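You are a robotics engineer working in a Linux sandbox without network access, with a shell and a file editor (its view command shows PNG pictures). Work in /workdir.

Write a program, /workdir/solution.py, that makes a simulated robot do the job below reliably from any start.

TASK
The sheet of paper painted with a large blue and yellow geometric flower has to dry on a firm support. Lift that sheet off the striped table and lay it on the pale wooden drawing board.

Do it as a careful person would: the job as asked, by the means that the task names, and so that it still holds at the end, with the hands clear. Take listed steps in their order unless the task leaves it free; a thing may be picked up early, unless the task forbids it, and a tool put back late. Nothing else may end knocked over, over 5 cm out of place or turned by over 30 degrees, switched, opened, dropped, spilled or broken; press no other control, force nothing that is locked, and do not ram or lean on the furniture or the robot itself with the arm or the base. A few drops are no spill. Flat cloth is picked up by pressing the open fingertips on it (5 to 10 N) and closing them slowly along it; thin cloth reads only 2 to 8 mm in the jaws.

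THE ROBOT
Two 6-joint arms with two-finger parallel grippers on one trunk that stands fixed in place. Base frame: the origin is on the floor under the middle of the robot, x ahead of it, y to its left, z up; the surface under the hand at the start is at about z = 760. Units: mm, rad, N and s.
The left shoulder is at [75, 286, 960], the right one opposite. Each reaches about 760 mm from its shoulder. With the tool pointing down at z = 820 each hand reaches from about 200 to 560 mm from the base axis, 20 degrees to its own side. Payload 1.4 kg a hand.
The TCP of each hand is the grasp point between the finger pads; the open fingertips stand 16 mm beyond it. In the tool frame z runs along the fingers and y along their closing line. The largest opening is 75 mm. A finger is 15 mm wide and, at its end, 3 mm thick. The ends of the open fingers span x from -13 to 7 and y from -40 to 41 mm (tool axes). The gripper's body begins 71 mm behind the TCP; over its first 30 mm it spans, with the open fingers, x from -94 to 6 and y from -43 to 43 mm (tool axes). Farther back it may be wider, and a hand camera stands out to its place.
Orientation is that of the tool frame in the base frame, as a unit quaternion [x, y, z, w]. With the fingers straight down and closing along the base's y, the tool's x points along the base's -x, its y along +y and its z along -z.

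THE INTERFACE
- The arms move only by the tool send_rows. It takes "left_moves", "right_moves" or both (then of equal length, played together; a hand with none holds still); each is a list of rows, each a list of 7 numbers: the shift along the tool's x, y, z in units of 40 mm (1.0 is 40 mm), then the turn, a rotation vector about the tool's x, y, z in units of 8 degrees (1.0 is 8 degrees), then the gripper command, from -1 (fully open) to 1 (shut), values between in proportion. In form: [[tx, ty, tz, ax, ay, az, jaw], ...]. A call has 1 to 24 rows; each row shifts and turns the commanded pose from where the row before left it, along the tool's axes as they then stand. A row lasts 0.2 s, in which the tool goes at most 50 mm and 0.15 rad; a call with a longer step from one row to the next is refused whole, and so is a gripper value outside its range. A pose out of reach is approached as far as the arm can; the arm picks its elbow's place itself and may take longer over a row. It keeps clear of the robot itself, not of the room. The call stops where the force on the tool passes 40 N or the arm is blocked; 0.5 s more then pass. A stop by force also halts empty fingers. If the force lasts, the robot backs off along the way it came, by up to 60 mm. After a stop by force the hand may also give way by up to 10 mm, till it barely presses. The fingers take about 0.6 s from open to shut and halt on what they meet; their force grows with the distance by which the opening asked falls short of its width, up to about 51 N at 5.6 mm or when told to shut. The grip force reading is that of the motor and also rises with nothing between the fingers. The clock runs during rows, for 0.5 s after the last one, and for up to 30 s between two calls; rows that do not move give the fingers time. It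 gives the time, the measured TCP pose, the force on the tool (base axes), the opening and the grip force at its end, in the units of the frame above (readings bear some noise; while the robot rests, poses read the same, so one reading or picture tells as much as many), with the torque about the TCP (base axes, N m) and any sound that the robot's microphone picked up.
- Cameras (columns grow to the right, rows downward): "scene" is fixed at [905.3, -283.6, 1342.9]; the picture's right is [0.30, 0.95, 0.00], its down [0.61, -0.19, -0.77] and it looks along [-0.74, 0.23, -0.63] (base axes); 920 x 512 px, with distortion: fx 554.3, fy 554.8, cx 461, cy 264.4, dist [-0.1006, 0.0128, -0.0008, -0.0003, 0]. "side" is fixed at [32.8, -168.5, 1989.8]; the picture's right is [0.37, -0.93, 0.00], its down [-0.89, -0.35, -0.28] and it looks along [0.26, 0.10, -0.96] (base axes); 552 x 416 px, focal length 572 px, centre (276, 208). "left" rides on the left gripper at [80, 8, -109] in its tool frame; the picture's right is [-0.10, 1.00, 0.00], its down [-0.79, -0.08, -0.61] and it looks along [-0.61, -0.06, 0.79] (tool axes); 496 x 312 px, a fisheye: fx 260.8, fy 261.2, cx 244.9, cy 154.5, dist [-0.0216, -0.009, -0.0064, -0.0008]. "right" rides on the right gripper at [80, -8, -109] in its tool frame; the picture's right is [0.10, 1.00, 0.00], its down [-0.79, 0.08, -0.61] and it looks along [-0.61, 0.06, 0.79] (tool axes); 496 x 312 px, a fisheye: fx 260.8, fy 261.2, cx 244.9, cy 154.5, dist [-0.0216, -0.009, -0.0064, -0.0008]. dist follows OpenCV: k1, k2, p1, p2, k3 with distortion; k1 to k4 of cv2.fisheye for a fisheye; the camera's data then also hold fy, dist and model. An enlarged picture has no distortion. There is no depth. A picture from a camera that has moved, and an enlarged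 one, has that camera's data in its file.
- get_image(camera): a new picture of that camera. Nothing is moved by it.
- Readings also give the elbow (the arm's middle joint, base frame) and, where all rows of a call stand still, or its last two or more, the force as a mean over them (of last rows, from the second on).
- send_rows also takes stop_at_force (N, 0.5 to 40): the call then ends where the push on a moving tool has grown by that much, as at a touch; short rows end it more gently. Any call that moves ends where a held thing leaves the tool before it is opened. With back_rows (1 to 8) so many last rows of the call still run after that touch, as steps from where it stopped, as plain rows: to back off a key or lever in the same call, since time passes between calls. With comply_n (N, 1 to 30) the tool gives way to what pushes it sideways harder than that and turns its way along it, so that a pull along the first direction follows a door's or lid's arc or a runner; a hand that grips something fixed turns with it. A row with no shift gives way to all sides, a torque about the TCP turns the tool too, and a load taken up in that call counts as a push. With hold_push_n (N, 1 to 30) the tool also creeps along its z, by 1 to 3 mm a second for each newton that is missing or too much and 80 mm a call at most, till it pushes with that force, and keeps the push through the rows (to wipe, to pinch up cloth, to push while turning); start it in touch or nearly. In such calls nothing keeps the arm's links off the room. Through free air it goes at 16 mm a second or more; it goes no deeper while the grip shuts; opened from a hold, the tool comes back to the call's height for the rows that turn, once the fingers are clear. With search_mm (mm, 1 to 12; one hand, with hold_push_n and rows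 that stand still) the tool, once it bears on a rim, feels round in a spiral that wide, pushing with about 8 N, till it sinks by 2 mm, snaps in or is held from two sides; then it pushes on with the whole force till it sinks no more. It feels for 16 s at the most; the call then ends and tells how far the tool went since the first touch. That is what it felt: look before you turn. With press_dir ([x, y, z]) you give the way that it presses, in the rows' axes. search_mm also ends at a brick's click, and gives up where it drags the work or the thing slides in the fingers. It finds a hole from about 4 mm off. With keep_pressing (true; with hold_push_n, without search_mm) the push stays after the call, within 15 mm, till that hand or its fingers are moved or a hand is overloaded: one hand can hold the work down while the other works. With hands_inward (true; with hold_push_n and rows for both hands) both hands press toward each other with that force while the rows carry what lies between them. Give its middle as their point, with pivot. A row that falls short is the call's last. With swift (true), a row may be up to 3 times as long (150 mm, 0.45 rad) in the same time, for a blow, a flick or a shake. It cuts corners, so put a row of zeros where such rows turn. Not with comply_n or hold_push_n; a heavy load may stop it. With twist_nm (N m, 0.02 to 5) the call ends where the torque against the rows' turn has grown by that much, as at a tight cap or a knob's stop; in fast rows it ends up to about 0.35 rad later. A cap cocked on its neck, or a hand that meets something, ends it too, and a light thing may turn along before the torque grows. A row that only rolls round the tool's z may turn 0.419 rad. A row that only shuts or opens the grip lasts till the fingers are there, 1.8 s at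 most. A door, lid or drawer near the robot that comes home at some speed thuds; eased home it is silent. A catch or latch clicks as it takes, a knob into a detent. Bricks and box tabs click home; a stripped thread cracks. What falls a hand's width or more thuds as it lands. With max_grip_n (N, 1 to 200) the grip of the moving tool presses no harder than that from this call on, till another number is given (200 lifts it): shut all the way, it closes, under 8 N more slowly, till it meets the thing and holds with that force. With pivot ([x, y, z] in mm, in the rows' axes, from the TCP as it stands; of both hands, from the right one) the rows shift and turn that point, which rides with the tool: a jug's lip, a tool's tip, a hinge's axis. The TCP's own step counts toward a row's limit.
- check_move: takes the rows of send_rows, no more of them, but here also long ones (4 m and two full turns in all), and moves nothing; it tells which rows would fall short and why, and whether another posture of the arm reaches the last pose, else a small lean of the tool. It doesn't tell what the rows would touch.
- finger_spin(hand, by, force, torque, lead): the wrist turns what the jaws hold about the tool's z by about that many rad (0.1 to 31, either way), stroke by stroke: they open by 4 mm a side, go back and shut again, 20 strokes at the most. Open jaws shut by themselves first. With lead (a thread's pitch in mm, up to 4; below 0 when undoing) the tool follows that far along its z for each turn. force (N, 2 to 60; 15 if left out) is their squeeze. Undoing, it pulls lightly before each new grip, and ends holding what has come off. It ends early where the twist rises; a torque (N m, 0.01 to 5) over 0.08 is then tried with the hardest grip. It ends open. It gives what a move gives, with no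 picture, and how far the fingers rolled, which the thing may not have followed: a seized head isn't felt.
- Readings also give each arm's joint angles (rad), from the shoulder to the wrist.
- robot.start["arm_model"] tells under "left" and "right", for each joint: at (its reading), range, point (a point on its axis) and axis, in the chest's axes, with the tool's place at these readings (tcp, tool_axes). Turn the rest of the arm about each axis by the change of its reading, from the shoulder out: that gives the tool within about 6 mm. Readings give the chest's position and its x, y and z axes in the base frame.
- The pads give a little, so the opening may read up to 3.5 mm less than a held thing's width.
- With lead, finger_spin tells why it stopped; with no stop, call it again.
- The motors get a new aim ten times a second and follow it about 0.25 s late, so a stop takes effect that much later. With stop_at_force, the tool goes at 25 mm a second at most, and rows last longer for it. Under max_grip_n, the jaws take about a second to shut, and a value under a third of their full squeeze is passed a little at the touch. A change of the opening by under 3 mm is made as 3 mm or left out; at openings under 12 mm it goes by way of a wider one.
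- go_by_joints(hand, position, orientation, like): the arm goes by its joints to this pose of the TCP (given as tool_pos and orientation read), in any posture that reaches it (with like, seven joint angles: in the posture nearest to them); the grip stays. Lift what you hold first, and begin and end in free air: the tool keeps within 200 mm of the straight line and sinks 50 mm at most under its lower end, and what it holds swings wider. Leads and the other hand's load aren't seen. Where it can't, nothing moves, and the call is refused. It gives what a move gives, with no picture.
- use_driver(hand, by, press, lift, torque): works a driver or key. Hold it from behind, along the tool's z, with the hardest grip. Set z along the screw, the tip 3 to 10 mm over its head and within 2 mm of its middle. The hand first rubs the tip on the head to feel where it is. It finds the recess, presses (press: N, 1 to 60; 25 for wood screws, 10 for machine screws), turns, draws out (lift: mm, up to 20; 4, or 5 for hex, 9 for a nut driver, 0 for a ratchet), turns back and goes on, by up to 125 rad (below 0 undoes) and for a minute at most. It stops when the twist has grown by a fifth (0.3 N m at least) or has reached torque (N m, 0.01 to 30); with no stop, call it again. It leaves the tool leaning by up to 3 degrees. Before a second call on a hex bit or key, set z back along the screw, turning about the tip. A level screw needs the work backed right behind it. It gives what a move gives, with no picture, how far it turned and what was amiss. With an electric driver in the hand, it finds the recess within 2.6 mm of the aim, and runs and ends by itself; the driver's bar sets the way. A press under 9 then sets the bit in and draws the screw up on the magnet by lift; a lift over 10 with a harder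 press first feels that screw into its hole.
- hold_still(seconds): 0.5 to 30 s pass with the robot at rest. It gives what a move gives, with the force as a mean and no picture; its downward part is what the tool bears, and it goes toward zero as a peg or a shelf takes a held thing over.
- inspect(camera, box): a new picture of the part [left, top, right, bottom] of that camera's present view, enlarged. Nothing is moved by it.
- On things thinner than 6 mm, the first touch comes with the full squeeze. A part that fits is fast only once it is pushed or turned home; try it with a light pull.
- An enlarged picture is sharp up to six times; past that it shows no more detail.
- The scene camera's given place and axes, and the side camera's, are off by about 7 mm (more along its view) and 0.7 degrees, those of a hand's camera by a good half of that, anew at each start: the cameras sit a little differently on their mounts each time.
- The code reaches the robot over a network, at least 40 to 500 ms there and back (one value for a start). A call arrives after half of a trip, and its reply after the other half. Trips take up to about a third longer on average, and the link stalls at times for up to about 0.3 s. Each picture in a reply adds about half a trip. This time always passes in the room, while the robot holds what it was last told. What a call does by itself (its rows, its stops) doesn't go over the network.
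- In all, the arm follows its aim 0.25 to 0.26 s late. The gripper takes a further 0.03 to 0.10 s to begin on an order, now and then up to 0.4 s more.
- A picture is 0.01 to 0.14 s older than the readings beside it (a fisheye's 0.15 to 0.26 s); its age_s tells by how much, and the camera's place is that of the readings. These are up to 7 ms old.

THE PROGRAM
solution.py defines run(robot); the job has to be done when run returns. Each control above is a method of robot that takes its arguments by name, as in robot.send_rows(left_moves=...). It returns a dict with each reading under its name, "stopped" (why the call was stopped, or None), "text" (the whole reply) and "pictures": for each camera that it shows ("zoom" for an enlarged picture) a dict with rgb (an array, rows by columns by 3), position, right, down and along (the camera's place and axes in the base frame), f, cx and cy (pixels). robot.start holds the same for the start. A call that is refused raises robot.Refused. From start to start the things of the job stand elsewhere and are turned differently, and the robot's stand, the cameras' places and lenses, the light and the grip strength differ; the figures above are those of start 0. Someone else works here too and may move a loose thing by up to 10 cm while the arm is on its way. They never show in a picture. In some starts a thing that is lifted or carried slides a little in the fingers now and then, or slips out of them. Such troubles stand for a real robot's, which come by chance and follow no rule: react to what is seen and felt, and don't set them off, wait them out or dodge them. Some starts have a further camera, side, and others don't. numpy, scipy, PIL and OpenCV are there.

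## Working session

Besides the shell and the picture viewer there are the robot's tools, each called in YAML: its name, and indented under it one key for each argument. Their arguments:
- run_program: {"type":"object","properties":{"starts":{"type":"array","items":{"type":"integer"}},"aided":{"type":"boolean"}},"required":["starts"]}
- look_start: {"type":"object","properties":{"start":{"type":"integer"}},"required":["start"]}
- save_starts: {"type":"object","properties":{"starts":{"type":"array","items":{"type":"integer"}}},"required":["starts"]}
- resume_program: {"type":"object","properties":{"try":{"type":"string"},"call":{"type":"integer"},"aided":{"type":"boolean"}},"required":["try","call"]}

Start 0 reads:
clock: 0.0
left_tool_pos: [263.3, 69.7, 994.1]
left_orientation: [0.003, 1.0, 0.004, 0.002]
left_ft_force: [0.3, 1.0, -0.6]
left_ft_torque: [0.03, 0.0, 0.01]
left_grip_width: 75.0
left_gripper_force: 0.1
left_joint angles: [0.754, 0.257, 0.0, 1.48, 1.408, 1.578, 0.749]
left_elbow: [122.9, 240.1, 1214.8]
right_tool_pos: [331.7, -214.3, 949.5]
right_orientation: [0.004, 1.0, 0.004, 0.003]
right_ft_force: [0.7, -0.3, 0.0]
right_ft_torque: [0.0, 0.0, 0.0]
right_grip_width: 75.0
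right_gripper_force: 0.0
right_joint angles: [0.262, 0.208, 0.0, 1.716, 1.211, 1.566, 0.271]
right_elbow: [132.0, -281.1, 1218.0]
chest position: [-0.1, 0.2, 959.9]
chest axes: [[1.0, -0.0002, 0.0], [0.0002, 1.0, 0.0], [0.0, 0.0, 1.0]]
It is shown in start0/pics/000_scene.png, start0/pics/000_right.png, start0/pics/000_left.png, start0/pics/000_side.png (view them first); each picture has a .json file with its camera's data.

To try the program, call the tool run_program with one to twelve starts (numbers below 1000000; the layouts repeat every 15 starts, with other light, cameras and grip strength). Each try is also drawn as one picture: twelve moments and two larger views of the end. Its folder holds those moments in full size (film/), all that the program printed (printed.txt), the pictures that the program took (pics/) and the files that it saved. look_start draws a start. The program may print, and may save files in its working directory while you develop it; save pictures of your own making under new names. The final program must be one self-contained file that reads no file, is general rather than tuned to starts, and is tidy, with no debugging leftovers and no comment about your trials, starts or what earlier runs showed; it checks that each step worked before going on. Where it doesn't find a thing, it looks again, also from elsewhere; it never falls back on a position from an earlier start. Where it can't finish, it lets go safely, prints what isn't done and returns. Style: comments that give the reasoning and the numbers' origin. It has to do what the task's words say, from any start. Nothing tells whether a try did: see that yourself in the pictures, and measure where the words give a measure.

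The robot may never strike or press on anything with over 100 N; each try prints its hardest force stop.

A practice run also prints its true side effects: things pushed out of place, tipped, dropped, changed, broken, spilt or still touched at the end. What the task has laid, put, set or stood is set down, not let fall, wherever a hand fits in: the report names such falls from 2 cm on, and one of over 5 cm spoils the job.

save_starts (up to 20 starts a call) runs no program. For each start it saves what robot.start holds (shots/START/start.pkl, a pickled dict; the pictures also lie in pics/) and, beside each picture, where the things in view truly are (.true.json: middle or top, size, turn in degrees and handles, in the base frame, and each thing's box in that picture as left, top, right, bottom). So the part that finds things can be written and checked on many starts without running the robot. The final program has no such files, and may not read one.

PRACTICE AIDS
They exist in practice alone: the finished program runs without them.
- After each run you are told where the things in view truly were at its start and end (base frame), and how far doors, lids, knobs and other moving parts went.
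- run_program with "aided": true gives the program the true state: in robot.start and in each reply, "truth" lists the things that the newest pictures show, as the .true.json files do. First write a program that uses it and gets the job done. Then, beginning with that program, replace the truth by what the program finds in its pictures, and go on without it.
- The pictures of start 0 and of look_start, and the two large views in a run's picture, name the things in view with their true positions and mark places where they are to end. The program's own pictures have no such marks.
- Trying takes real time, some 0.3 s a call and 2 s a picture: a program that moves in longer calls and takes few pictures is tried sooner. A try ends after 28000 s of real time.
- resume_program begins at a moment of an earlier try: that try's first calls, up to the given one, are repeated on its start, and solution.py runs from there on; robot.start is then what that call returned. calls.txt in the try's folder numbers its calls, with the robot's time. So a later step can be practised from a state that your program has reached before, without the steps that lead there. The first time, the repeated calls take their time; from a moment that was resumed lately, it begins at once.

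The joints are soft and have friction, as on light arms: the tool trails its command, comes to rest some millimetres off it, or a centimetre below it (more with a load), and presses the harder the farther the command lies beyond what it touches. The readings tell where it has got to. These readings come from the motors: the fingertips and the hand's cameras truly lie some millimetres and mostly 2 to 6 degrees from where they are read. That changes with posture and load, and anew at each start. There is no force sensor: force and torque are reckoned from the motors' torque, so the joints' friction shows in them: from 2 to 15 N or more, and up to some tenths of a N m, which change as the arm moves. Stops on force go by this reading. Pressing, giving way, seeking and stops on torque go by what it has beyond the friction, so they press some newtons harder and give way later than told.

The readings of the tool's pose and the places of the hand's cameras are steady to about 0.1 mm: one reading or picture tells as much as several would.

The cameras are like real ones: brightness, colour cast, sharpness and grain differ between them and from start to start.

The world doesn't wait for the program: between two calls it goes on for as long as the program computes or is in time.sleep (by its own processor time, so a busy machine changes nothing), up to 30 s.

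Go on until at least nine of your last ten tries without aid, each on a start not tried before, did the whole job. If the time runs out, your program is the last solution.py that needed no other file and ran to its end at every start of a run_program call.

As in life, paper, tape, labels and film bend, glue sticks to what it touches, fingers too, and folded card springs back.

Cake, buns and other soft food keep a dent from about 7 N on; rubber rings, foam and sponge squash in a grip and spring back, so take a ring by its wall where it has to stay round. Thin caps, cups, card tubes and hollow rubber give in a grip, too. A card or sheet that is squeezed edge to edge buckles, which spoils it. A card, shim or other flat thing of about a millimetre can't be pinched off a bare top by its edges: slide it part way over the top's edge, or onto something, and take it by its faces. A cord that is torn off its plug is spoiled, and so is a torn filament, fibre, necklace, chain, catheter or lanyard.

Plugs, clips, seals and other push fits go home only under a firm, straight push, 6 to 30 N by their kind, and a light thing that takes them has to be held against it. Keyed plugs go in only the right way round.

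```bash
cd /workdir; ls -laR . | head -50; nproc; python3 -V; cat start0/pics/*.json
```

```text
.:
total 16
drwxr-xr-x  4 agent agent 4096 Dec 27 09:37 .
drwxr-xr-x 22 root  root  4096 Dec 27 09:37 ..
drwxr-xr-x  2 agent agent 4096 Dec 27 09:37 pics
drwxr-xr-x  3 agent agent 4096 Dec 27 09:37 start0

./pics:
total 8
drwxr-xr-x 2 agent agent 4096 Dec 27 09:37 .
drwxr-xr-x 4 agent agent 4096 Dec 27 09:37 ..

./start0:
total 12
drwxr-xr-x 3 agent agent 4096 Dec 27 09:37 .
drwxr-xr-x 4 agent agent 4096 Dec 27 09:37 ..
drwxr-xr-x 2 agent agent 4096 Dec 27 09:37 pics

./start0/pics:
total 1408
drwxr-xr-x 2 agent agent   4096 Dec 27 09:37 .
drwxr-xr-x 3 agent agent   4096 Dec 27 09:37 ..
-rw-r--r-- 1 agent agent    272 Jan  1  1970 000_left.json
-rw-r--r-- 1 agent agent 184946 Jan  1  1970 000_left.png
-rw-r--r-- 1 agent agent    273 Jan  1  1970 000_right.json
-rw-r--r-- 1 agent agent 224862 Jan  1  1970 000_right.png
-rw-r--r-- 1 agent agent    274 Jan  1  1970 000_scene.json
-rw-r--r-- 1 agent agent 594551 Jan  1  1970 000_scene.png
-rw-r--r-- 1 agent agent    194 Jan  1  1970 000_side.json
-rw-r--r-- 1 agent agent 403786 Jan  1  1970 000_side.png
2
Python 3.13.15
{"position": [183.5, 77.6, 1103.1], "right": [0.1023, 0.9947, 0.0061], "down": [0.7844, -0.0845, 0.6144], "along": [0.6117, -0.058, -0.789], "f": 260.8, "cx": 244.9, "cy": 154.5, "fy": 261.2, "dist": [-0.0216, -0.009, -0.0064, -0.0008], "model": "fisheye", "age_s": 0.223}{"position": [250.9, -222.1, 1058.2], "right": [-0.0889, 0.996, 0.0051], "down": [0.7846, 0.0669, 0.6164], "along": [0.6136, 0.0588, -0.7874], "f": 260.8, "cx": 244.9, "cy": 154.5, "fy": 261.2, "dist": [-0.0216, -0.009, -0.0064, -0.0008], "model": "fisheye", "age_s": 0.23}{"position": [905.3, -283.6, 1342.9], "right": [0.2994, 0.9541, 0.0], "down":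 [0.6056, -0.19, -0.7728], "along": [-0.7373, 0.2313, -0.6347], "f": 554.3, "cx": 461.0, "cy": 264.4, "fy": 554.8, "dist": [-0.1006, 0.0128, -0.0008, -0.0003, 0], "model": "radial", "age_s": 0.123}{"position": [32.8, -168.5, 1989.8], "right": [0.3651, -0.931, 0.0], "down": [-0.8932, -0.3502, -0.2821], "along": [0.2627, 0.103, -0.9594], "f": 571.5, "cx": 276.0, "cy": 208.0, "age_s": 0.134}
```

View /workdir/start0/pics/000_scene.png

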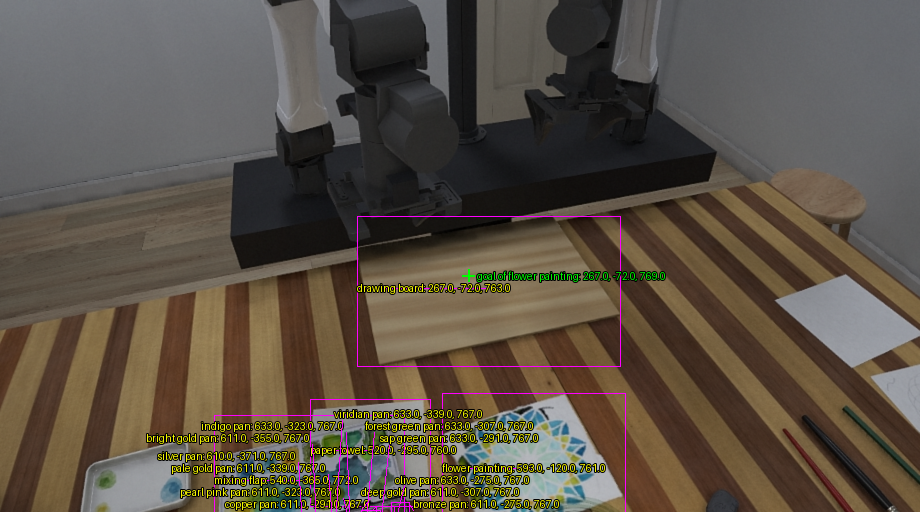

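View /workdir/start0/pics/000_right.png

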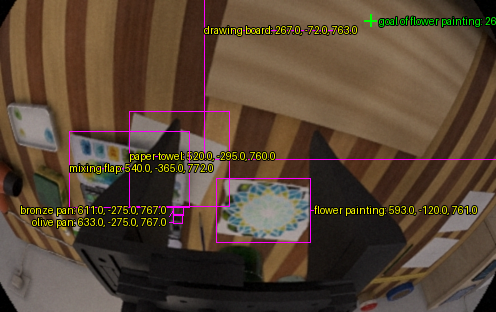

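View /workdir/start0/pics/000_left.png

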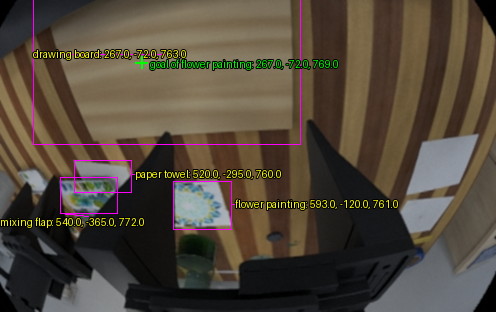

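View /workdir/start0/pics/000_side.png

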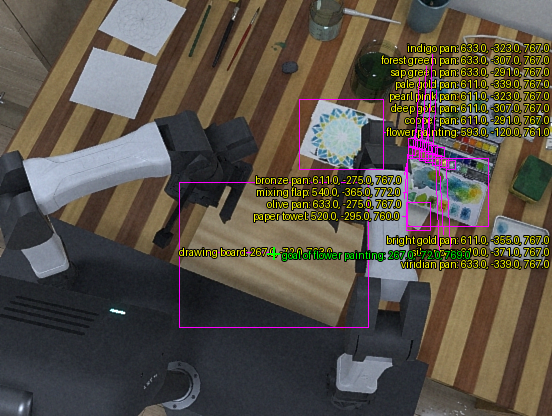

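save_starts:
  starts: [0,1,2,3,4,5,6,7,8,9,10,11,12,13,14,15,16,17,18,19]

```text
shots/0: start.pkl, pics/000_scene.true.json, pics/000_right.true.json, pics/000_left.true.json, pics/000_side.true.json
shots/1: start.pkl, pics/000_scene.true.json, pics/000_right.true.json, pics/000_left.true.json, pics/000_side.true.json
shots/2: start.pkl, pics/000_scene.true.json, pics/000_right.true.json, pics/000_left.true.json, pics/000_side.true.json
shots/3: start.pkl, pics/000_scene.true.json, pics/000_right.true.json, pics/000_left.true.json, pics/000_side.true.json
shots/4: start.pkl, pics/000_scene.true.json, pics/000_right.true.json, pics/000_left.true.json, pics/000_side.true.json
shots/5: start.pkl, pics/000_scene.true.json, pics/000_right.true.json, pics/000_left.true.json, pics/000_side.true.json
shots/6: start.pkl, pics/000_scene.true.json, pics/000_right.true.json, pics/000_left.true.json, pics/000_side.true.json
shots/7: start.pkl, pics/000_scene.true.json, pics/000_right.true.json, pics/000_left.true.json, pics/000_side.true.json
shots/8: start.pkl, pics/000_scene.true.json, pics/000_right.true.json, pics/000_left.true.json, pics/000_side.true.json
shots/9: start.pkl, pics/000_scene.true.json, pics/000_right.true.json, pics/000_left.true.json, pics/000_side.true.json
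shots/10: start.pkl, pics/000_scene.true.json, pics/000_right.true.json, pics/000_left.true.json, pics/000_side.true.json
shots/11: start.pkl, pics/000_scene.true.json, pics/000_right.true.json, pics/000_left.true.json, pics/000_side.true.json
shots/12: start.pkl, pics/000_scene.true.json, pics/000_right.true.json, pics/000_left.true.json, pics/000_side.true.json
shots/13: start.pkl, pics/000_scene.true.json, pics/000_right.true.json, pics/000_left.true.json, pics/000_side.true.json
shots/14: start.pkl, pics/000_scene.true.json, pics/000_right.true.json, pics/000_left.true.json, pics/000_side.true.json
shots/15: start.pkl, pics/000_scene.true.json, pics/000_right.true.json, pics/000_left.true.json, pics/000_side.true.json
shots/16: start.pkl, pics/000_scene.true.json, pics/000_right.true.json, pics/000_left.true.json, pics/000_side.true.json
shots/17: start.pkl, pics/000_scene.true.json, pics/000_right.true.json, pics/000_left.true.json, pics/000_side.true.json
shots/18: start.pkl, pics/000_scene.true.json, pics/000_right.true.json, pics/000_left.true.json, pics/000_side.true.json
shots/19: start.pkl, pics/000_scene.true.json, pics/000_right.true.json, pics/000_left.true.json, pics/000_side.true.json
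```

```bash
cd /workdir; ls shots/0 shots/0/pics; cat shots/0/pics/000_side.true.json | head -c 5000; echo; python3 -c "
import pickle
d=pickle.load(open('shots/0/start.pkl','rb'))
for k,v in d.items():
    if k=='pictures':
        for c,p in v.items(): print(c,{a:(b if a!='rgb' else b.shape) for a,b in p.items()})
    else: print(k,':',v)
"
```

```text
shots/0:
pics
start.pkl

shots/0/pics:
000_left.json
000_left.png
000_left.true.json
000_right.json
000_right.png
000_right.true.json
000_scene.json
000_scene.png
000_scene.true.json
000_side.json
000_side.png
000_side.true.json
{"time_s": 0.0, "things": [{"name": "flower painting", "centre": [593.0, -120.0, 761.0], "corners": [[670.0, -200.0, 762.0], [664.0, -35.0, 762.0], [514.0, -38.0, 762.0], [525.0, -207.0, 763.0]], "top_z": 763.0, "own_corners": [[514.0, -38.0, 762.0], [525.0, -207.0, 763.0], [670.0, -200.0, 762.0], [664.0, -35.0, 762.0]], "lies_open": 0.0, "box": [299, 99, 383, 169]}, {"name": "drawing board", "centre": [267.0, -72.0, 763.0], "size": [360.0, 270.0, 6.0], "yaw": 88.0, "tilt": 0, "foot_top_z": [760.0, 766.0], "box": [179, 182, 368, 327]}, {"name": "paper towel", "centre": [520.0, -295.0, 760.0], "corners": [[599.0, -239.0, 761.0], [467.0, -214.0, 761.0], [440.0, -351.0, 760.0], [573.0, -377.0, 760.0]], "top_z": 761.0, "own_corners": [[467.0, -214.0, 761.0], [440.0, -351.0, 760.0], [573.0, -377.0, 760.0], [599.0, -239.0, 761.0]], "lies_open": 0.0, "box": [406, 202, 430, 230]}, {"name": "mixing flap", "centre": [540.0, -365.0, 772.0], "handles": [[489.0, -364.0, 774.0]], "moves": "turns", "axis": [0.0, -1.0, 0.0], "pivot": [593.0, -365.0, 775.0], "now": 180.0, "shut_open": [0.0, 180.0], "box": [407, 158, 488, 226]}, {"name": "bronze pan", "centre": [611.0, -275.0, 767.0], "size": [16.0, 18.0, 10.0],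 "yaw": -90.0, "tilt": 0, "foot_top_z": [763.0, 772.0], "box": [408, 146, 415, 155]}, {"name": "copper pan", "centre": [611.0, -291.0, 767.0], "size": [16.0, 18.0, 10.0], "yaw": -90.0, "tilt": 0, "foot_top_z": [763.0, 772.0], "box": [412, 148, 421, 158]}, {"name": "deep gold pan", "centre": [611.0, -307.0, 767.0], "size": [16.0, 18.0, 10.0], "yaw": -90.0, "tilt": 0, "foot_top_z": [763.0, 772.0], "box": [419, 151, 428, 160]}, {"name": "pearl pink pan", "centre": [611.0, -323.0, 767.0], "size": [16.0, 18.0, 10.0], "yaw": -90.0, "tilt": 0, "foot_top_z": [763.0, 772.0], "box": [425, 153, 435, 162]}, {"name": "pale gold pan", "centre": [611.0, -339.0, 767.0], "size": [16.0, 18.0, 10.0], "yaw": -90.0, "tilt": 0, "foot_top_z": [763.0, 772.0], "box": [432, 155, 441, 165]}, {"name": "olive pan", "centre": [633.0, -275.0, 767.0], "size": [16.0, 18.0, 10.0], "yaw": -90.0, "tilt": 0, "foot_top_z": [763.0, 772.0], "box": [408, 138, 417, 147]}, {"name": "sap green pan", "centre": [633.0, -291.0, 767.0], "size": [16.0, 18.0, 10.0], "yaw": -90.0, "tilt": 0, "foot_top_z": [763.0, 772.0], "box": [415, 140, 424, 149]}, {"name": "bright gold pan", "centre": [611.0, -355.0, 767.0], "size": [16.0, 18.0, 10.0], "yaw": -90.0, "tilt": 0, "foot_top_z": [763.0, 772.0], "box": [439, 158, 448, 167]}, {"name": "forest green pan", "centre": [633.0, -307.0, 767.0], "size": [16.0, 18.0, 10.0], "yaw": -90.0, "tilt": 0, "foot_top_z": [763.0, 772.0], "box": [422, 142, 431, 151]}, {"name": "silver pan", "centre": [610.0, -371.0, 767.0], "size": [16.0, 18.0, 10.0], "yaw": -90.0, "tilt": 0, "foot_top_z": [763.0, 772.0], "box": [446, 160, 455, 169]}, {"name": "indigo pan", "centre": [633.0, -323.0, 767.0], "size": [16.0, 18.0, 10.0], "yaw": -90.0, "tilt": 0, "foot_top_z": [763.0, 772.0], "box": [428, 145, 437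, 154]}, {"name": "viridian pan", "centre": [633.0, -339.0, 767.0], "size": [16.0, 18.0, 10.0], "yaw": -90.0, "tilt": 0, "foot_top_z": [763.0, 772.0], "box": [435, 147, 444, 156]}]}
stopped : None
text : clock: 0.0
left_tool_pos: [263.3, 69.7, 994.1]
left_orientation: [0.003, 1.0, 0.004, 0.002]
left_ft_force: [0.3, 1.0, -0.6]
left_ft_torque: [0.03, 0.0, 0.01]
left_grip_width: 75.0
left_gripper_force: 0.1
left_joint angles: [0.754, 0.257, 0.0, 1.48, 1.408, 1.578, 0.749]
left_elbow: [122.9, 240.1, 1214.8]
right_tool_pos: [331.7, -214.3, 949.5]
right_orientation: [0.004, 1.0, 0.004, 0.003]
right_ft_force: [0.7, -0.3, 0.0]
right_ft_torque: [0.0, 0.0, 0.0]
right_grip_width: 75.0
right_gripper_force: 0.0
right_joint angles: [0.262, 0.208, 0.0, 1.716, 1.211, 1.566, 0.271]
right_elbow: [132.0, -281.1, 1218.0]
chest position: [-0.1, 0.2, 959.9]
chest axes: [[1.0, -0.0002, 0.0], [0.0002, 1.0, 0.0], [0.0, 0.0, 1.0]]
clock : 0.0
left_tool_pos : [263.3, 69.7, 994.1]
left_orientation : [0.003, 1.0, 0.004, 0.002]
left_ft_force : [0.3, 1.0, -0.6]
left_ft_torque : [0.03, 0.0, 0.01]
left_grip_width : 75.0
left_gripper_force : 0.1
left_joint angles : [0.754, 0.257, 0.0, 1.48, 1.408, 1.578, 0.749]
left_elbow : [122.9, 240.1, 1214.8]
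right_tool_pos : [331.7, -214.3, 949.5]
right_orientation : [0.004, 1.0, 0.004, 0.003]
right_ft_force : [0.7, -0.3, 0.0]
right_ft_torque : [0.0, 0.0, 0.0]
right_grip_width : 75.0
right_gripper_force : 0.0
right_joint angles : [0.262, 0.208, 0.0, 1.716, 1.211, 1.566, 0.271]
right_elbow : [132.0, -281.1, 1218.0]
chest position : [-0.1, 0.2, 959.9]
chest axes : [[1.0, -0.0002, 0.0], [0.0002, 1.0, 0.0], [0.0, 0.0, 1.0]]
scene {'position': array([ 905.3, -283.6, 1342.9]), 'right': array([0.2994, 0.9541, 0.    ]), 'down': array([ 0.6056, -0.19  , -0.7728]), 'along': array([-0.7373,  0.2313, -0.6347]), 'f': 554.3, 'cx': 461.0, 'cy': 264.4, 'fy': 554.8, 'dist': array([-0.1006,  0.0128, -0.0008, -0.0003,  0.    ]), 'model': 'radial', 'age_s': 0.123, 'rgb': (512, 920, 3)}
right {'position': array([ 250.9, -222.1, 1058.2]), 'right': array([-0.0889,  0.996 ,  0.0051]), 'down': array([0.7846, 0.0669, 0.6164]), 'along': array([ 0.6136,  0.0588, -0.7874]), 'f': 260.8, 'cx': 244.9, 'cy': 154.5, 'fy': 261.2, 'dist': array([-0.0216, -0.009 , -0.0064, -0.0008]), 'model': 'fisheye', 'age_s': 0.23, 'rgb': (312, 496, 3)}
left {'position': array([ 183.5,   77.6, 1103.1]), 'right': array([0.1023, 0.9947, 0.0061]), 'down': array([ 0.7844, -0.0845,  0.6144]), 'along': array([ 0.6117, -0.058 , -0.789 ]), 'f': 260.8, 'cx': 244.9, 'cy': 154.5, 'fy': 261.2, 'dist': array([-0.0216, -0.009 , -0.0064, -0.0008]), 'model': 'fisheye', 'age_s': 0.223, 'rgb': (312, 496, 3)}
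side {'position': array([  32.8, -168.5, 1989.8]), 'right': array([ 0.3651, -0.931 ,  0.    ]), 'down': array([-0.8932, -0.3502, -0.2821]), 'along': array([ 0.2627,  0.103 , -0.9594]), 'f': 571.5, 'cx': 276.0, 'cy': 208.0, 'age_s': 0.134, 'rgb': (416, 552, 3)}
arm_model : {'left': {'at': [0.75346, 0.25621, 0.0, 1.47952, 1.40778, 1.5783, 0.74892], 'range': [[-2.58309, 3.01942], [-1.53589, 2.05949], [0.0, 0.0], [0.03491, 3.05433], [-1.53589, 1.53589], [0.03491, 3.10669], [-2.05949, 2.05949]], 'point': [[60.0, 300.0, -40.9], [74.6, 286.3, 0.0], [74.6, 286.3, 0.0], [123.4, 240.5, 255.4], [306.8, 68.4, 274.3], [335.5, 41.5, 200.3], [306.9, 68.8, 165.0]], 'axis': [[0.0, 0.0, -1.0], [0.6842, 0.7293, 0.0], [0.0, 0.0, 0.0], [0.6842, 0.7293, 0.0], [0.6842, 0.7293, 0.0], [0.7293, -0.6842, -0.0019], [-0.0038, -0.0068, 1.0]], 'slides': [False, False, False, False, False, False, False], 'tcp': [263.3, 69.9, 33.9], 'tool_axes': [[-1.0, 0.0046, -0.0037], [0.0045, 1.0, 0.0068], [0.0038, 0.0068, -1.0]]}, 'right': {'at': [0.26162, 0.20839, 0.0, 1.71496, 1.21126, 1.56608, 0.27], 'range': [[-2.58309, 3.01942], [-1.53589, 2.05949], [0.0, 0.0], [0.03491, 3.05433], [-1.53589, 1.53589], [0.03491, 3.10669], [-2.05949, 2.05949]], 'point': [[60.0, -300.0, -40.9], [79.3, -294.8, 0.0], [79.3, -294.8, 0.0], [132.1, -280.7, 258.3], [374.2, -215.8, 230.0], [412.9, -205.5, 156.2], [374.9, -215.5, 120.7]], 'axis': [[0.0, 0.0, 1.0], [-0.2587, 0.966, 0.0], [0.0, 0.0, 0.0], [-0.2587, 0.966, 0.0], [-0.2587, 0.966, 0.0], [-0.9659, -0.2587, -0.007], [0.0055, 0.0063, -1.0]], 'slides': [False, False, False, False, False, False, False], 'tcp': [331.6, -214.3, -10.6], 'tool_axes': [[-1.0, 0.0083, -0.0055], [0.0082, 0.9999, 0.0064], [0.0055, 0.0063, -1.0]]}}
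```

```bash
cd /workdir; mkdir -p dev; cat > dev/summ.py <<'E'
import pickle,json,glob,numpy as np,cv2,os
for s in range(20):
    d=pickle.load(open(f'shots/{s}/start.pkl','rb'))
    th={}
    for f in glob.glob(f'shots/{s}/pics/*.true.json'):
        for t in json.load(open(f))['things']: th[t['name']]=t
    p=th.get('flower painting');b=th.get('drawing board')
    print(s,'P',p and p['centre'],p and p['own_corners'],p and p['top_z'],'\n   B',b['centre'],b['size'],b['yaw'],b['foot_top_z'],'towel',th.get('paper towel',{}).get('centre'),'L',d['left_tool_pos'],'R',d['right_tool_pos'],'scene',d['pictures']['scene']['position'], d['pictures'].get('side',{}).get('position'), [n for n in th if 'pan' not in n])
E
python3 dev/summ.py
python3 - <<'E'
import pickle,cv2,numpy as np
for k in range(4):
    rows=[]
    for s in range(k*5,k*5+5):
        d=pickle.load(open(f'/workdir/shots/{s}/start.pkl','rb'))['pictures']
        ims=[]
        for c in ['scene','side','right','left']:
            im=d[c]['rgb'][:,:,::-1] if c in d else np.zeros((416,552,3),np.uint8)
            h=330; im=cv2.resize(im,(int(im.shape[1]*h/im.shape[0]),h),interpolation=cv2.INTER_AREA)
            ims.append(im)
        r=np.hstack(ims); o=np.zeros((330,2100,3),np.uint8); o[:,:min(2100,r.shape[1])]=r[:,:2100]
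        cv2.putText(o,str(s),(5,25),0,1,(0,255,0),2)
        rows.append(o)
    cv2.imwrite(f'/workdir/dev/ov{k}.jpg',np.vstack(rows))
E
```

```text
0 P [593.0, -120.0, 761.0] [[514.0, -38.0, 762.0], [525.0, -207.0, 763.0], [670.0, -200.0, 762.0], [664.0, -35.0, 762.0]] 763.0 
   B [267.0, -72.0, 763.0] [360.0, 270.0, 6.0] 88.0 [760.0, 766.0] towel [520.0, -295.0, 760.0] L [263.3, 69.7, 994.1] R [331.7, -214.3, 949.5] scene [ 905.3 -283.6 1342.9] [  32.8 -168.5 1989.8] ['flower painting', 'drawing board', 'paper towel', 'mixing flap']
1 P [593.0, -70.0, 761.0] [[514.0, 12.0, 762.0], [525.0, -157.0, 763.0], [670.0, -150.0, 762.0], [664.0, 15.0, 762.0]] 763.0 
   B [282.0, 79.0, 763.0] [360.0, 270.0, 6.0] -104.0 [760.0, 766.0] towel [520.0, -245.0, 760.0] L [364.4, 152.6, 944.7] R [302.7, -140.1, 966.0] scene [ 889.2  322.2 1389.4] [ 161.2  121.  2040.1] ['flower painting', 'drawing board', 'paper towel', 'mixing flap', 'kneaded eraser']
2 P [593.0, -70.0, 761.0] [[514.0, 12.0, 762.0], [525.0, -157.0, 763.0], [670.0, -150.0, 762.0], [664.0, 15.0, 762.0]] 763.0 
   B [272.0, 78.0, 763.0] [360.0, 270.0, 6.0] 99.0 [760.0, 766.0] towel [520.0, -245.0, 760.0] L [365.4, 151.3, 923.1] R [294.9, -156.6, 1010.1] scene [ 894.2 -307.3 1289.5] [ 124.9   34.2 1677.6] ['flower painting', 'drawing board', 'paper towel', 'mixing flap', 'kneaded eraser', 'blank sheet', 'round brush']
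3 P [643.0, -70.0, 761.0] [[564.0, 12.0, 762.0], [575.0, -157.0, 763.0], [720.0, -150.0, 762.0], [714.0, 15.0, 762.0]] 763.0 
   B [369.0, 77.0, 763.0] [360.0, 270.0, 6.0] -106.0 [760.0, 766.0] towel [570.0, -245.0, 760.0] L [360.3, 162.1, 952.4] R [347.6, -186.5, 961.3] scene [ 770.1 -342.3 1460.3] [ 181.9   46.3 1664.7] ['flower painting', 'drawing board', 'paper towel', 'mixing flap']
4 P [643.0, -70.0, 761.0] [[564.0, 12.0, 762.0], [575.0, -157.0, 763.0], [720.0, -150.0, 762.0], [714.0, 15.0, 762.0]] 763.0 
   B [375.0, 212.0, 763.0] [360.0, 270.0, 6.0] 90.0 [760.0, 766.0] towel [570.0, -245.0, 760.0] L [371.2, 205.9, 944.2] R [262.4, -72.3, 978.8] scene [ 776.3  673.9 1376.4] [  90.9   90.5 1662.4] ['flower painting', 'drawing board', 'brush drawer', 'blank sheet', 'paper towel', 'kneaded eraser', 'mixing flap']
5 P [593.0, -70.0, 761.0] [[514.0, 12.0, 762.0], [525.0, -157.0, 763.0], [670.0, -150.0, 762.0], [664.0, 15.0, 762.0]] 763.0 
   B [419.0, 163.0, 763.0] [360.0, 270.0, 6.0] 1.0 [760.0, 766.0] towel [520.0, -245.0, 760.0] L [283.6, 178.6, 1013.7] R [310.7, -120.3, 950.9] scene [ 868.1  344.8 1415. ] [ 191.9 -258.  1928.8] ['flower painting', 'drawing board', 'paper towel', 'mixing flap']
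6 P [593.0, -70.0, 761.0] [[514.0, 12.0, 762.0], [525.0, -156.0, 763.0], [670.0, -150.0, 762.0], [664.0, 15.0, 762.0]] 763.0 
   B [338.0, 184.0, 763.0] [360.0, 270.0, 6.0] 4.0 [760.0, 766.0] towel [520.0, -245.0, 760.0] L [347.5, 189.9, 922.6] R [317.7, -97.8, 922.8] scene [ 151.7 -544.9 1296.4] [ 235.9   91.1 2044.3] ['flower painting', 'drawing board', 'paper towel', 'mixing flap', 'blank sheet']
7 P [543.0, -70.0, 761.0] [[464.0, 12.0, 762.0], [475.0, -156.0, 763.0], [620.0, -150.0, 762.0], [614.0, 15.0, 762.0]] 763.0 
   B [306.0, 122.0, 763.0] [360.0, 270.0, 6.0] 88.0 [760.0, 766.0] towel [470.0, -245.0, 760.0] L [295.1, 156.0, 1010.1] R [319.1, -97.3, 923.6] scene [ 717.   404.9 1486.8] [  11.3  136.2 1628.5] ['flower painting', 'drawing board', 'paper towel', 'mixing flap']
8 P [593.0, -70.0, 761.0] [[514.0, 12.0, 762.0], [525.0, -157.0, 763.0], [670.0, -150.0, 762.0], [664.0, 15.0, 762.0]] 763.0 
   B [285.0, 182.0, 763.0] [360.0, 270.0, 6.0] 86.0 [760.0, 766.0] towel [520.0, -245.0, 760.0] L [358.6, 229.7, 977.7] R [267.2, -52.1, 946.6] scene [ 831.4  370.8 1498.9] [ 336.7 -102.9 1693. ] ['flower painting', 'drawing board', 'paper towel', 'blank sheet', 'mixing flap', 'kneaded eraser', 'round brush']
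9 P [593.0, -70.0, 761.0] [[514.0, 12.0, 762.0], [525.0, -157.0, 763.0], [670.0, -150.0, 762.0], [664.0, 15.0, 762.0]] 763.0 
   B [339.0, 161.0, 763.0] [360.0, 270.0, 6.0] 99.0 [760.0, 766.0] towel [520.0, -245.0, 760.0] L [292.9, 162.3, 1007.3] R [364.3, -152.1, 948.8] scene [ 779.8  516.5 1404.4] [ 441.  -141.5 1646.2] ['flower painting', 'drawing board', 'paper towel', 'mixing flap']
10 P [593.0, -120.0, 761.0] [[514.0, -38.0, 762.0], [525.0, -207.0, 763.0], [670.0, -200.0, 762.0], [664.0, -35.0, 762.0]] 763.0 
   B [338.0, 162.0, 763.0] [360.0, 270.0, 6.0] -1.0 [760.0, 766.0] towel [520.0, -295.0, 760.0] L [403.2, 231.1, 922.7] R [316.5, -106.3, 971.7] scene [ 477.3  995.7 1599.4] [ 114.2  131.8 1676.6] ['flower painting', 'drawing board', 'blank sheet', 'paper towel', 'sketching pencil', 'round brush', 'mop brush', 'kneaded eraser', 'mixing flap', 'pencil sketch']
11 P [643.0, -70.0, 761.0] [[564.0, 12.0, 762.0], [575.0, -157.0, 763.0], [720.0, -150.0, 762.0], [714.0, 15.0, 762.0]] 763.0 
   B [363.0, 99.0, 763.0] [360.0, 270.0, 6.0] -67.0 [760.0, 766.0] towel [570.0, -245.0, 760.0] L [368.5, 142.3, 923.3] R [353.3, -173.6, 923.0] scene [ 734.3 -349.1 1482.4] [ 380.9 -239.8 2012.5] ['flower painting', 'drawing board', 'paper towel', 'mixing flap']
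12 P [643.0, -70.0, 761.0] [[564.0, 12.0, 762.0], [575.0, -157.0, 763.0], [720.0, -150.0, 762.0], [714.0, 15.0, 762.0]] 763.0 
   B [353.0, 104.0, 763.0] [360.0, 270.0, 6.0] 70.0 [760.0, 766.0] towel [570.0, -245.0, 760.0] L [310.4, 125.0, 955.9] R [352.9, -176.6, 947.1] scene [ 961.5  252.  1417.7] [ 500.9 -209.1 2017.1] ['flower painting', 'drawing board', 'paper towel', 'mixing flap']
13 P [543.0, -70.0, 761.0] [[464.0, 12.0, 762.0], [475.0, -156.0, 763.0], [620.0, -150.0, 762.0], [614.0, 15.0, 762.0]] 763.0 
   B [291.0, 32.0, 763.0] [360.0, 270.0, 6.0] 96.0 [760.0, 766.0] towel [470.0, -245.0, 760.0] L [319.8, 98.7, 976.5] R [313.5, -113.6, 950.7] scene [ 834.7  166.  1412.1] [ 222.5   21.1 1658.9] ['flower painting', 'drawing board', 'paper towel', 'mixing flap']
14 P [593.0, -20.0, 761.0] [[514.0, 62.0, 762.0], [525.0, -106.0, 763.0], [670.0, -100.0, 762.0], [664.0, 65.0, 762.0]] 763.0 
   B [337.0, 221.0, 763.0] [360.0, 270.0, 6.0] 84.0 [760.0, 766.0] towel [520.0, -195.0, 760.0] L [316.9, 232.7, 966.4] R [321.1, -84.9, 961.8] scene [ 765.2  527.5 1469.2] [  78.3   24.2 1639.2] ['flower painting', 'drawing board', 'paper towel', 'mixing flap']
15 P [593.0, -120.0, 761.0] [[514.0, -38.0, 762.0], [525.0, -207.0, 763.0], [670.0, -200.0, 762.0], [664.0, -35.0, 762.0]] 763.0 
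   B [267.0, -72.0, 763.0] [360.0, 270.0, 6.0] 88.0 [760.0, 766.0] towel [520.0, -295.0, 760.0] L [325.9, 56.0, 922.4] R [314.3, -240.7, 922.6] scene [ 112.8 -687.2 1326.1] [ 227.4  -89.2 1674. ] ['flower painting', 'drawing board', 'paper towel', 'mixing flap']
16 P [593.0, -70.0, 761.0] [[514.0, 12.0, 762.0], [525.0, -157.0, 763.0], [670.0, -150.0, 762.0], [664.0, 15.0, 762.0]] 763.0 
   B [282.0, 79.0, 763.0] [360.0, 270.0, 6.0] -104.0 [760.0, 766.0] towel [520.0, -245.0, 760.0] L [302.1, 143.8, 994.7] R [309.7, -124.4, 969.4] scene [ 133.   691.1 1381.3] [ 181.3  131.3 1691. ] ['flower painting', 'drawing board', 'paper towel', 'mixing flap']
17 P [593.0, -70.0, 761.0] [[514.0, 12.0, 762.0], [525.0, -157.0, 763.0], [670.0, -150.0, 762.0], [664.0, 15.0, 762.0]] 763.0 
   B [272.0, 78.0, 763.0] [360.0, 270.0, 6.0] 99.0 [760.0, 766.0] towel [520.0, -245.0, 760.0] L [345.1, 190.2, 950.2] R [314.6, -109.2, 971.3] scene [ 110.1 -573.4 1324.2] [ 230.8   85.1 1703.5] ['flower painting', 'drawing board', 'paper towel', 'mixing flap', 'blank sheet']
18 P [643.0, -70.0, 761.0] [[564.0, 12.0, 762.0], [575.0, -156.0, 763.0], [720.0, -150.0, 762.0], [714.0, 15.0, 762.0]] 763.0 
   B [369.0, 77.0, 763.0] [360.0, 270.0, 6.0] -106.0 [760.0, 766.0] towel [570.0, -245.0, 760.0] L [299.9, 145.7, 985.1] R [317.5, -101.0, 923.1] scene [ 894.7  379.7 1408.6] [ 117.7   31.9 1640.9] ['flower painting', 'drawing board', 'paper towel', 'mixing flap', 'brush drawer']
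19 P [643.0, -70.0, 761.0] [[564.0, 12.0, 762.0], [575.0, -157.0, 763.0], [720.0, -150.0, 762.0], [714.0, 15.0, 762.0]] 763.0 
   B [375.0, 212.0, 763.0] [360.0, 270.0, 6.0] 90.0 [760.0, 766.0] towel [570.0, -245.0, 760.0] L [349.7, 185.3, 923.2] R [323.2, -86.6, 946.4] scene [ 324.6  762.6 1428.5] [  53.6 -176.5 1973.8] ['flower painting', 'drawing board', 'brush drawer', 'paper towel', 'mixing flap', 'blank sheet']
```

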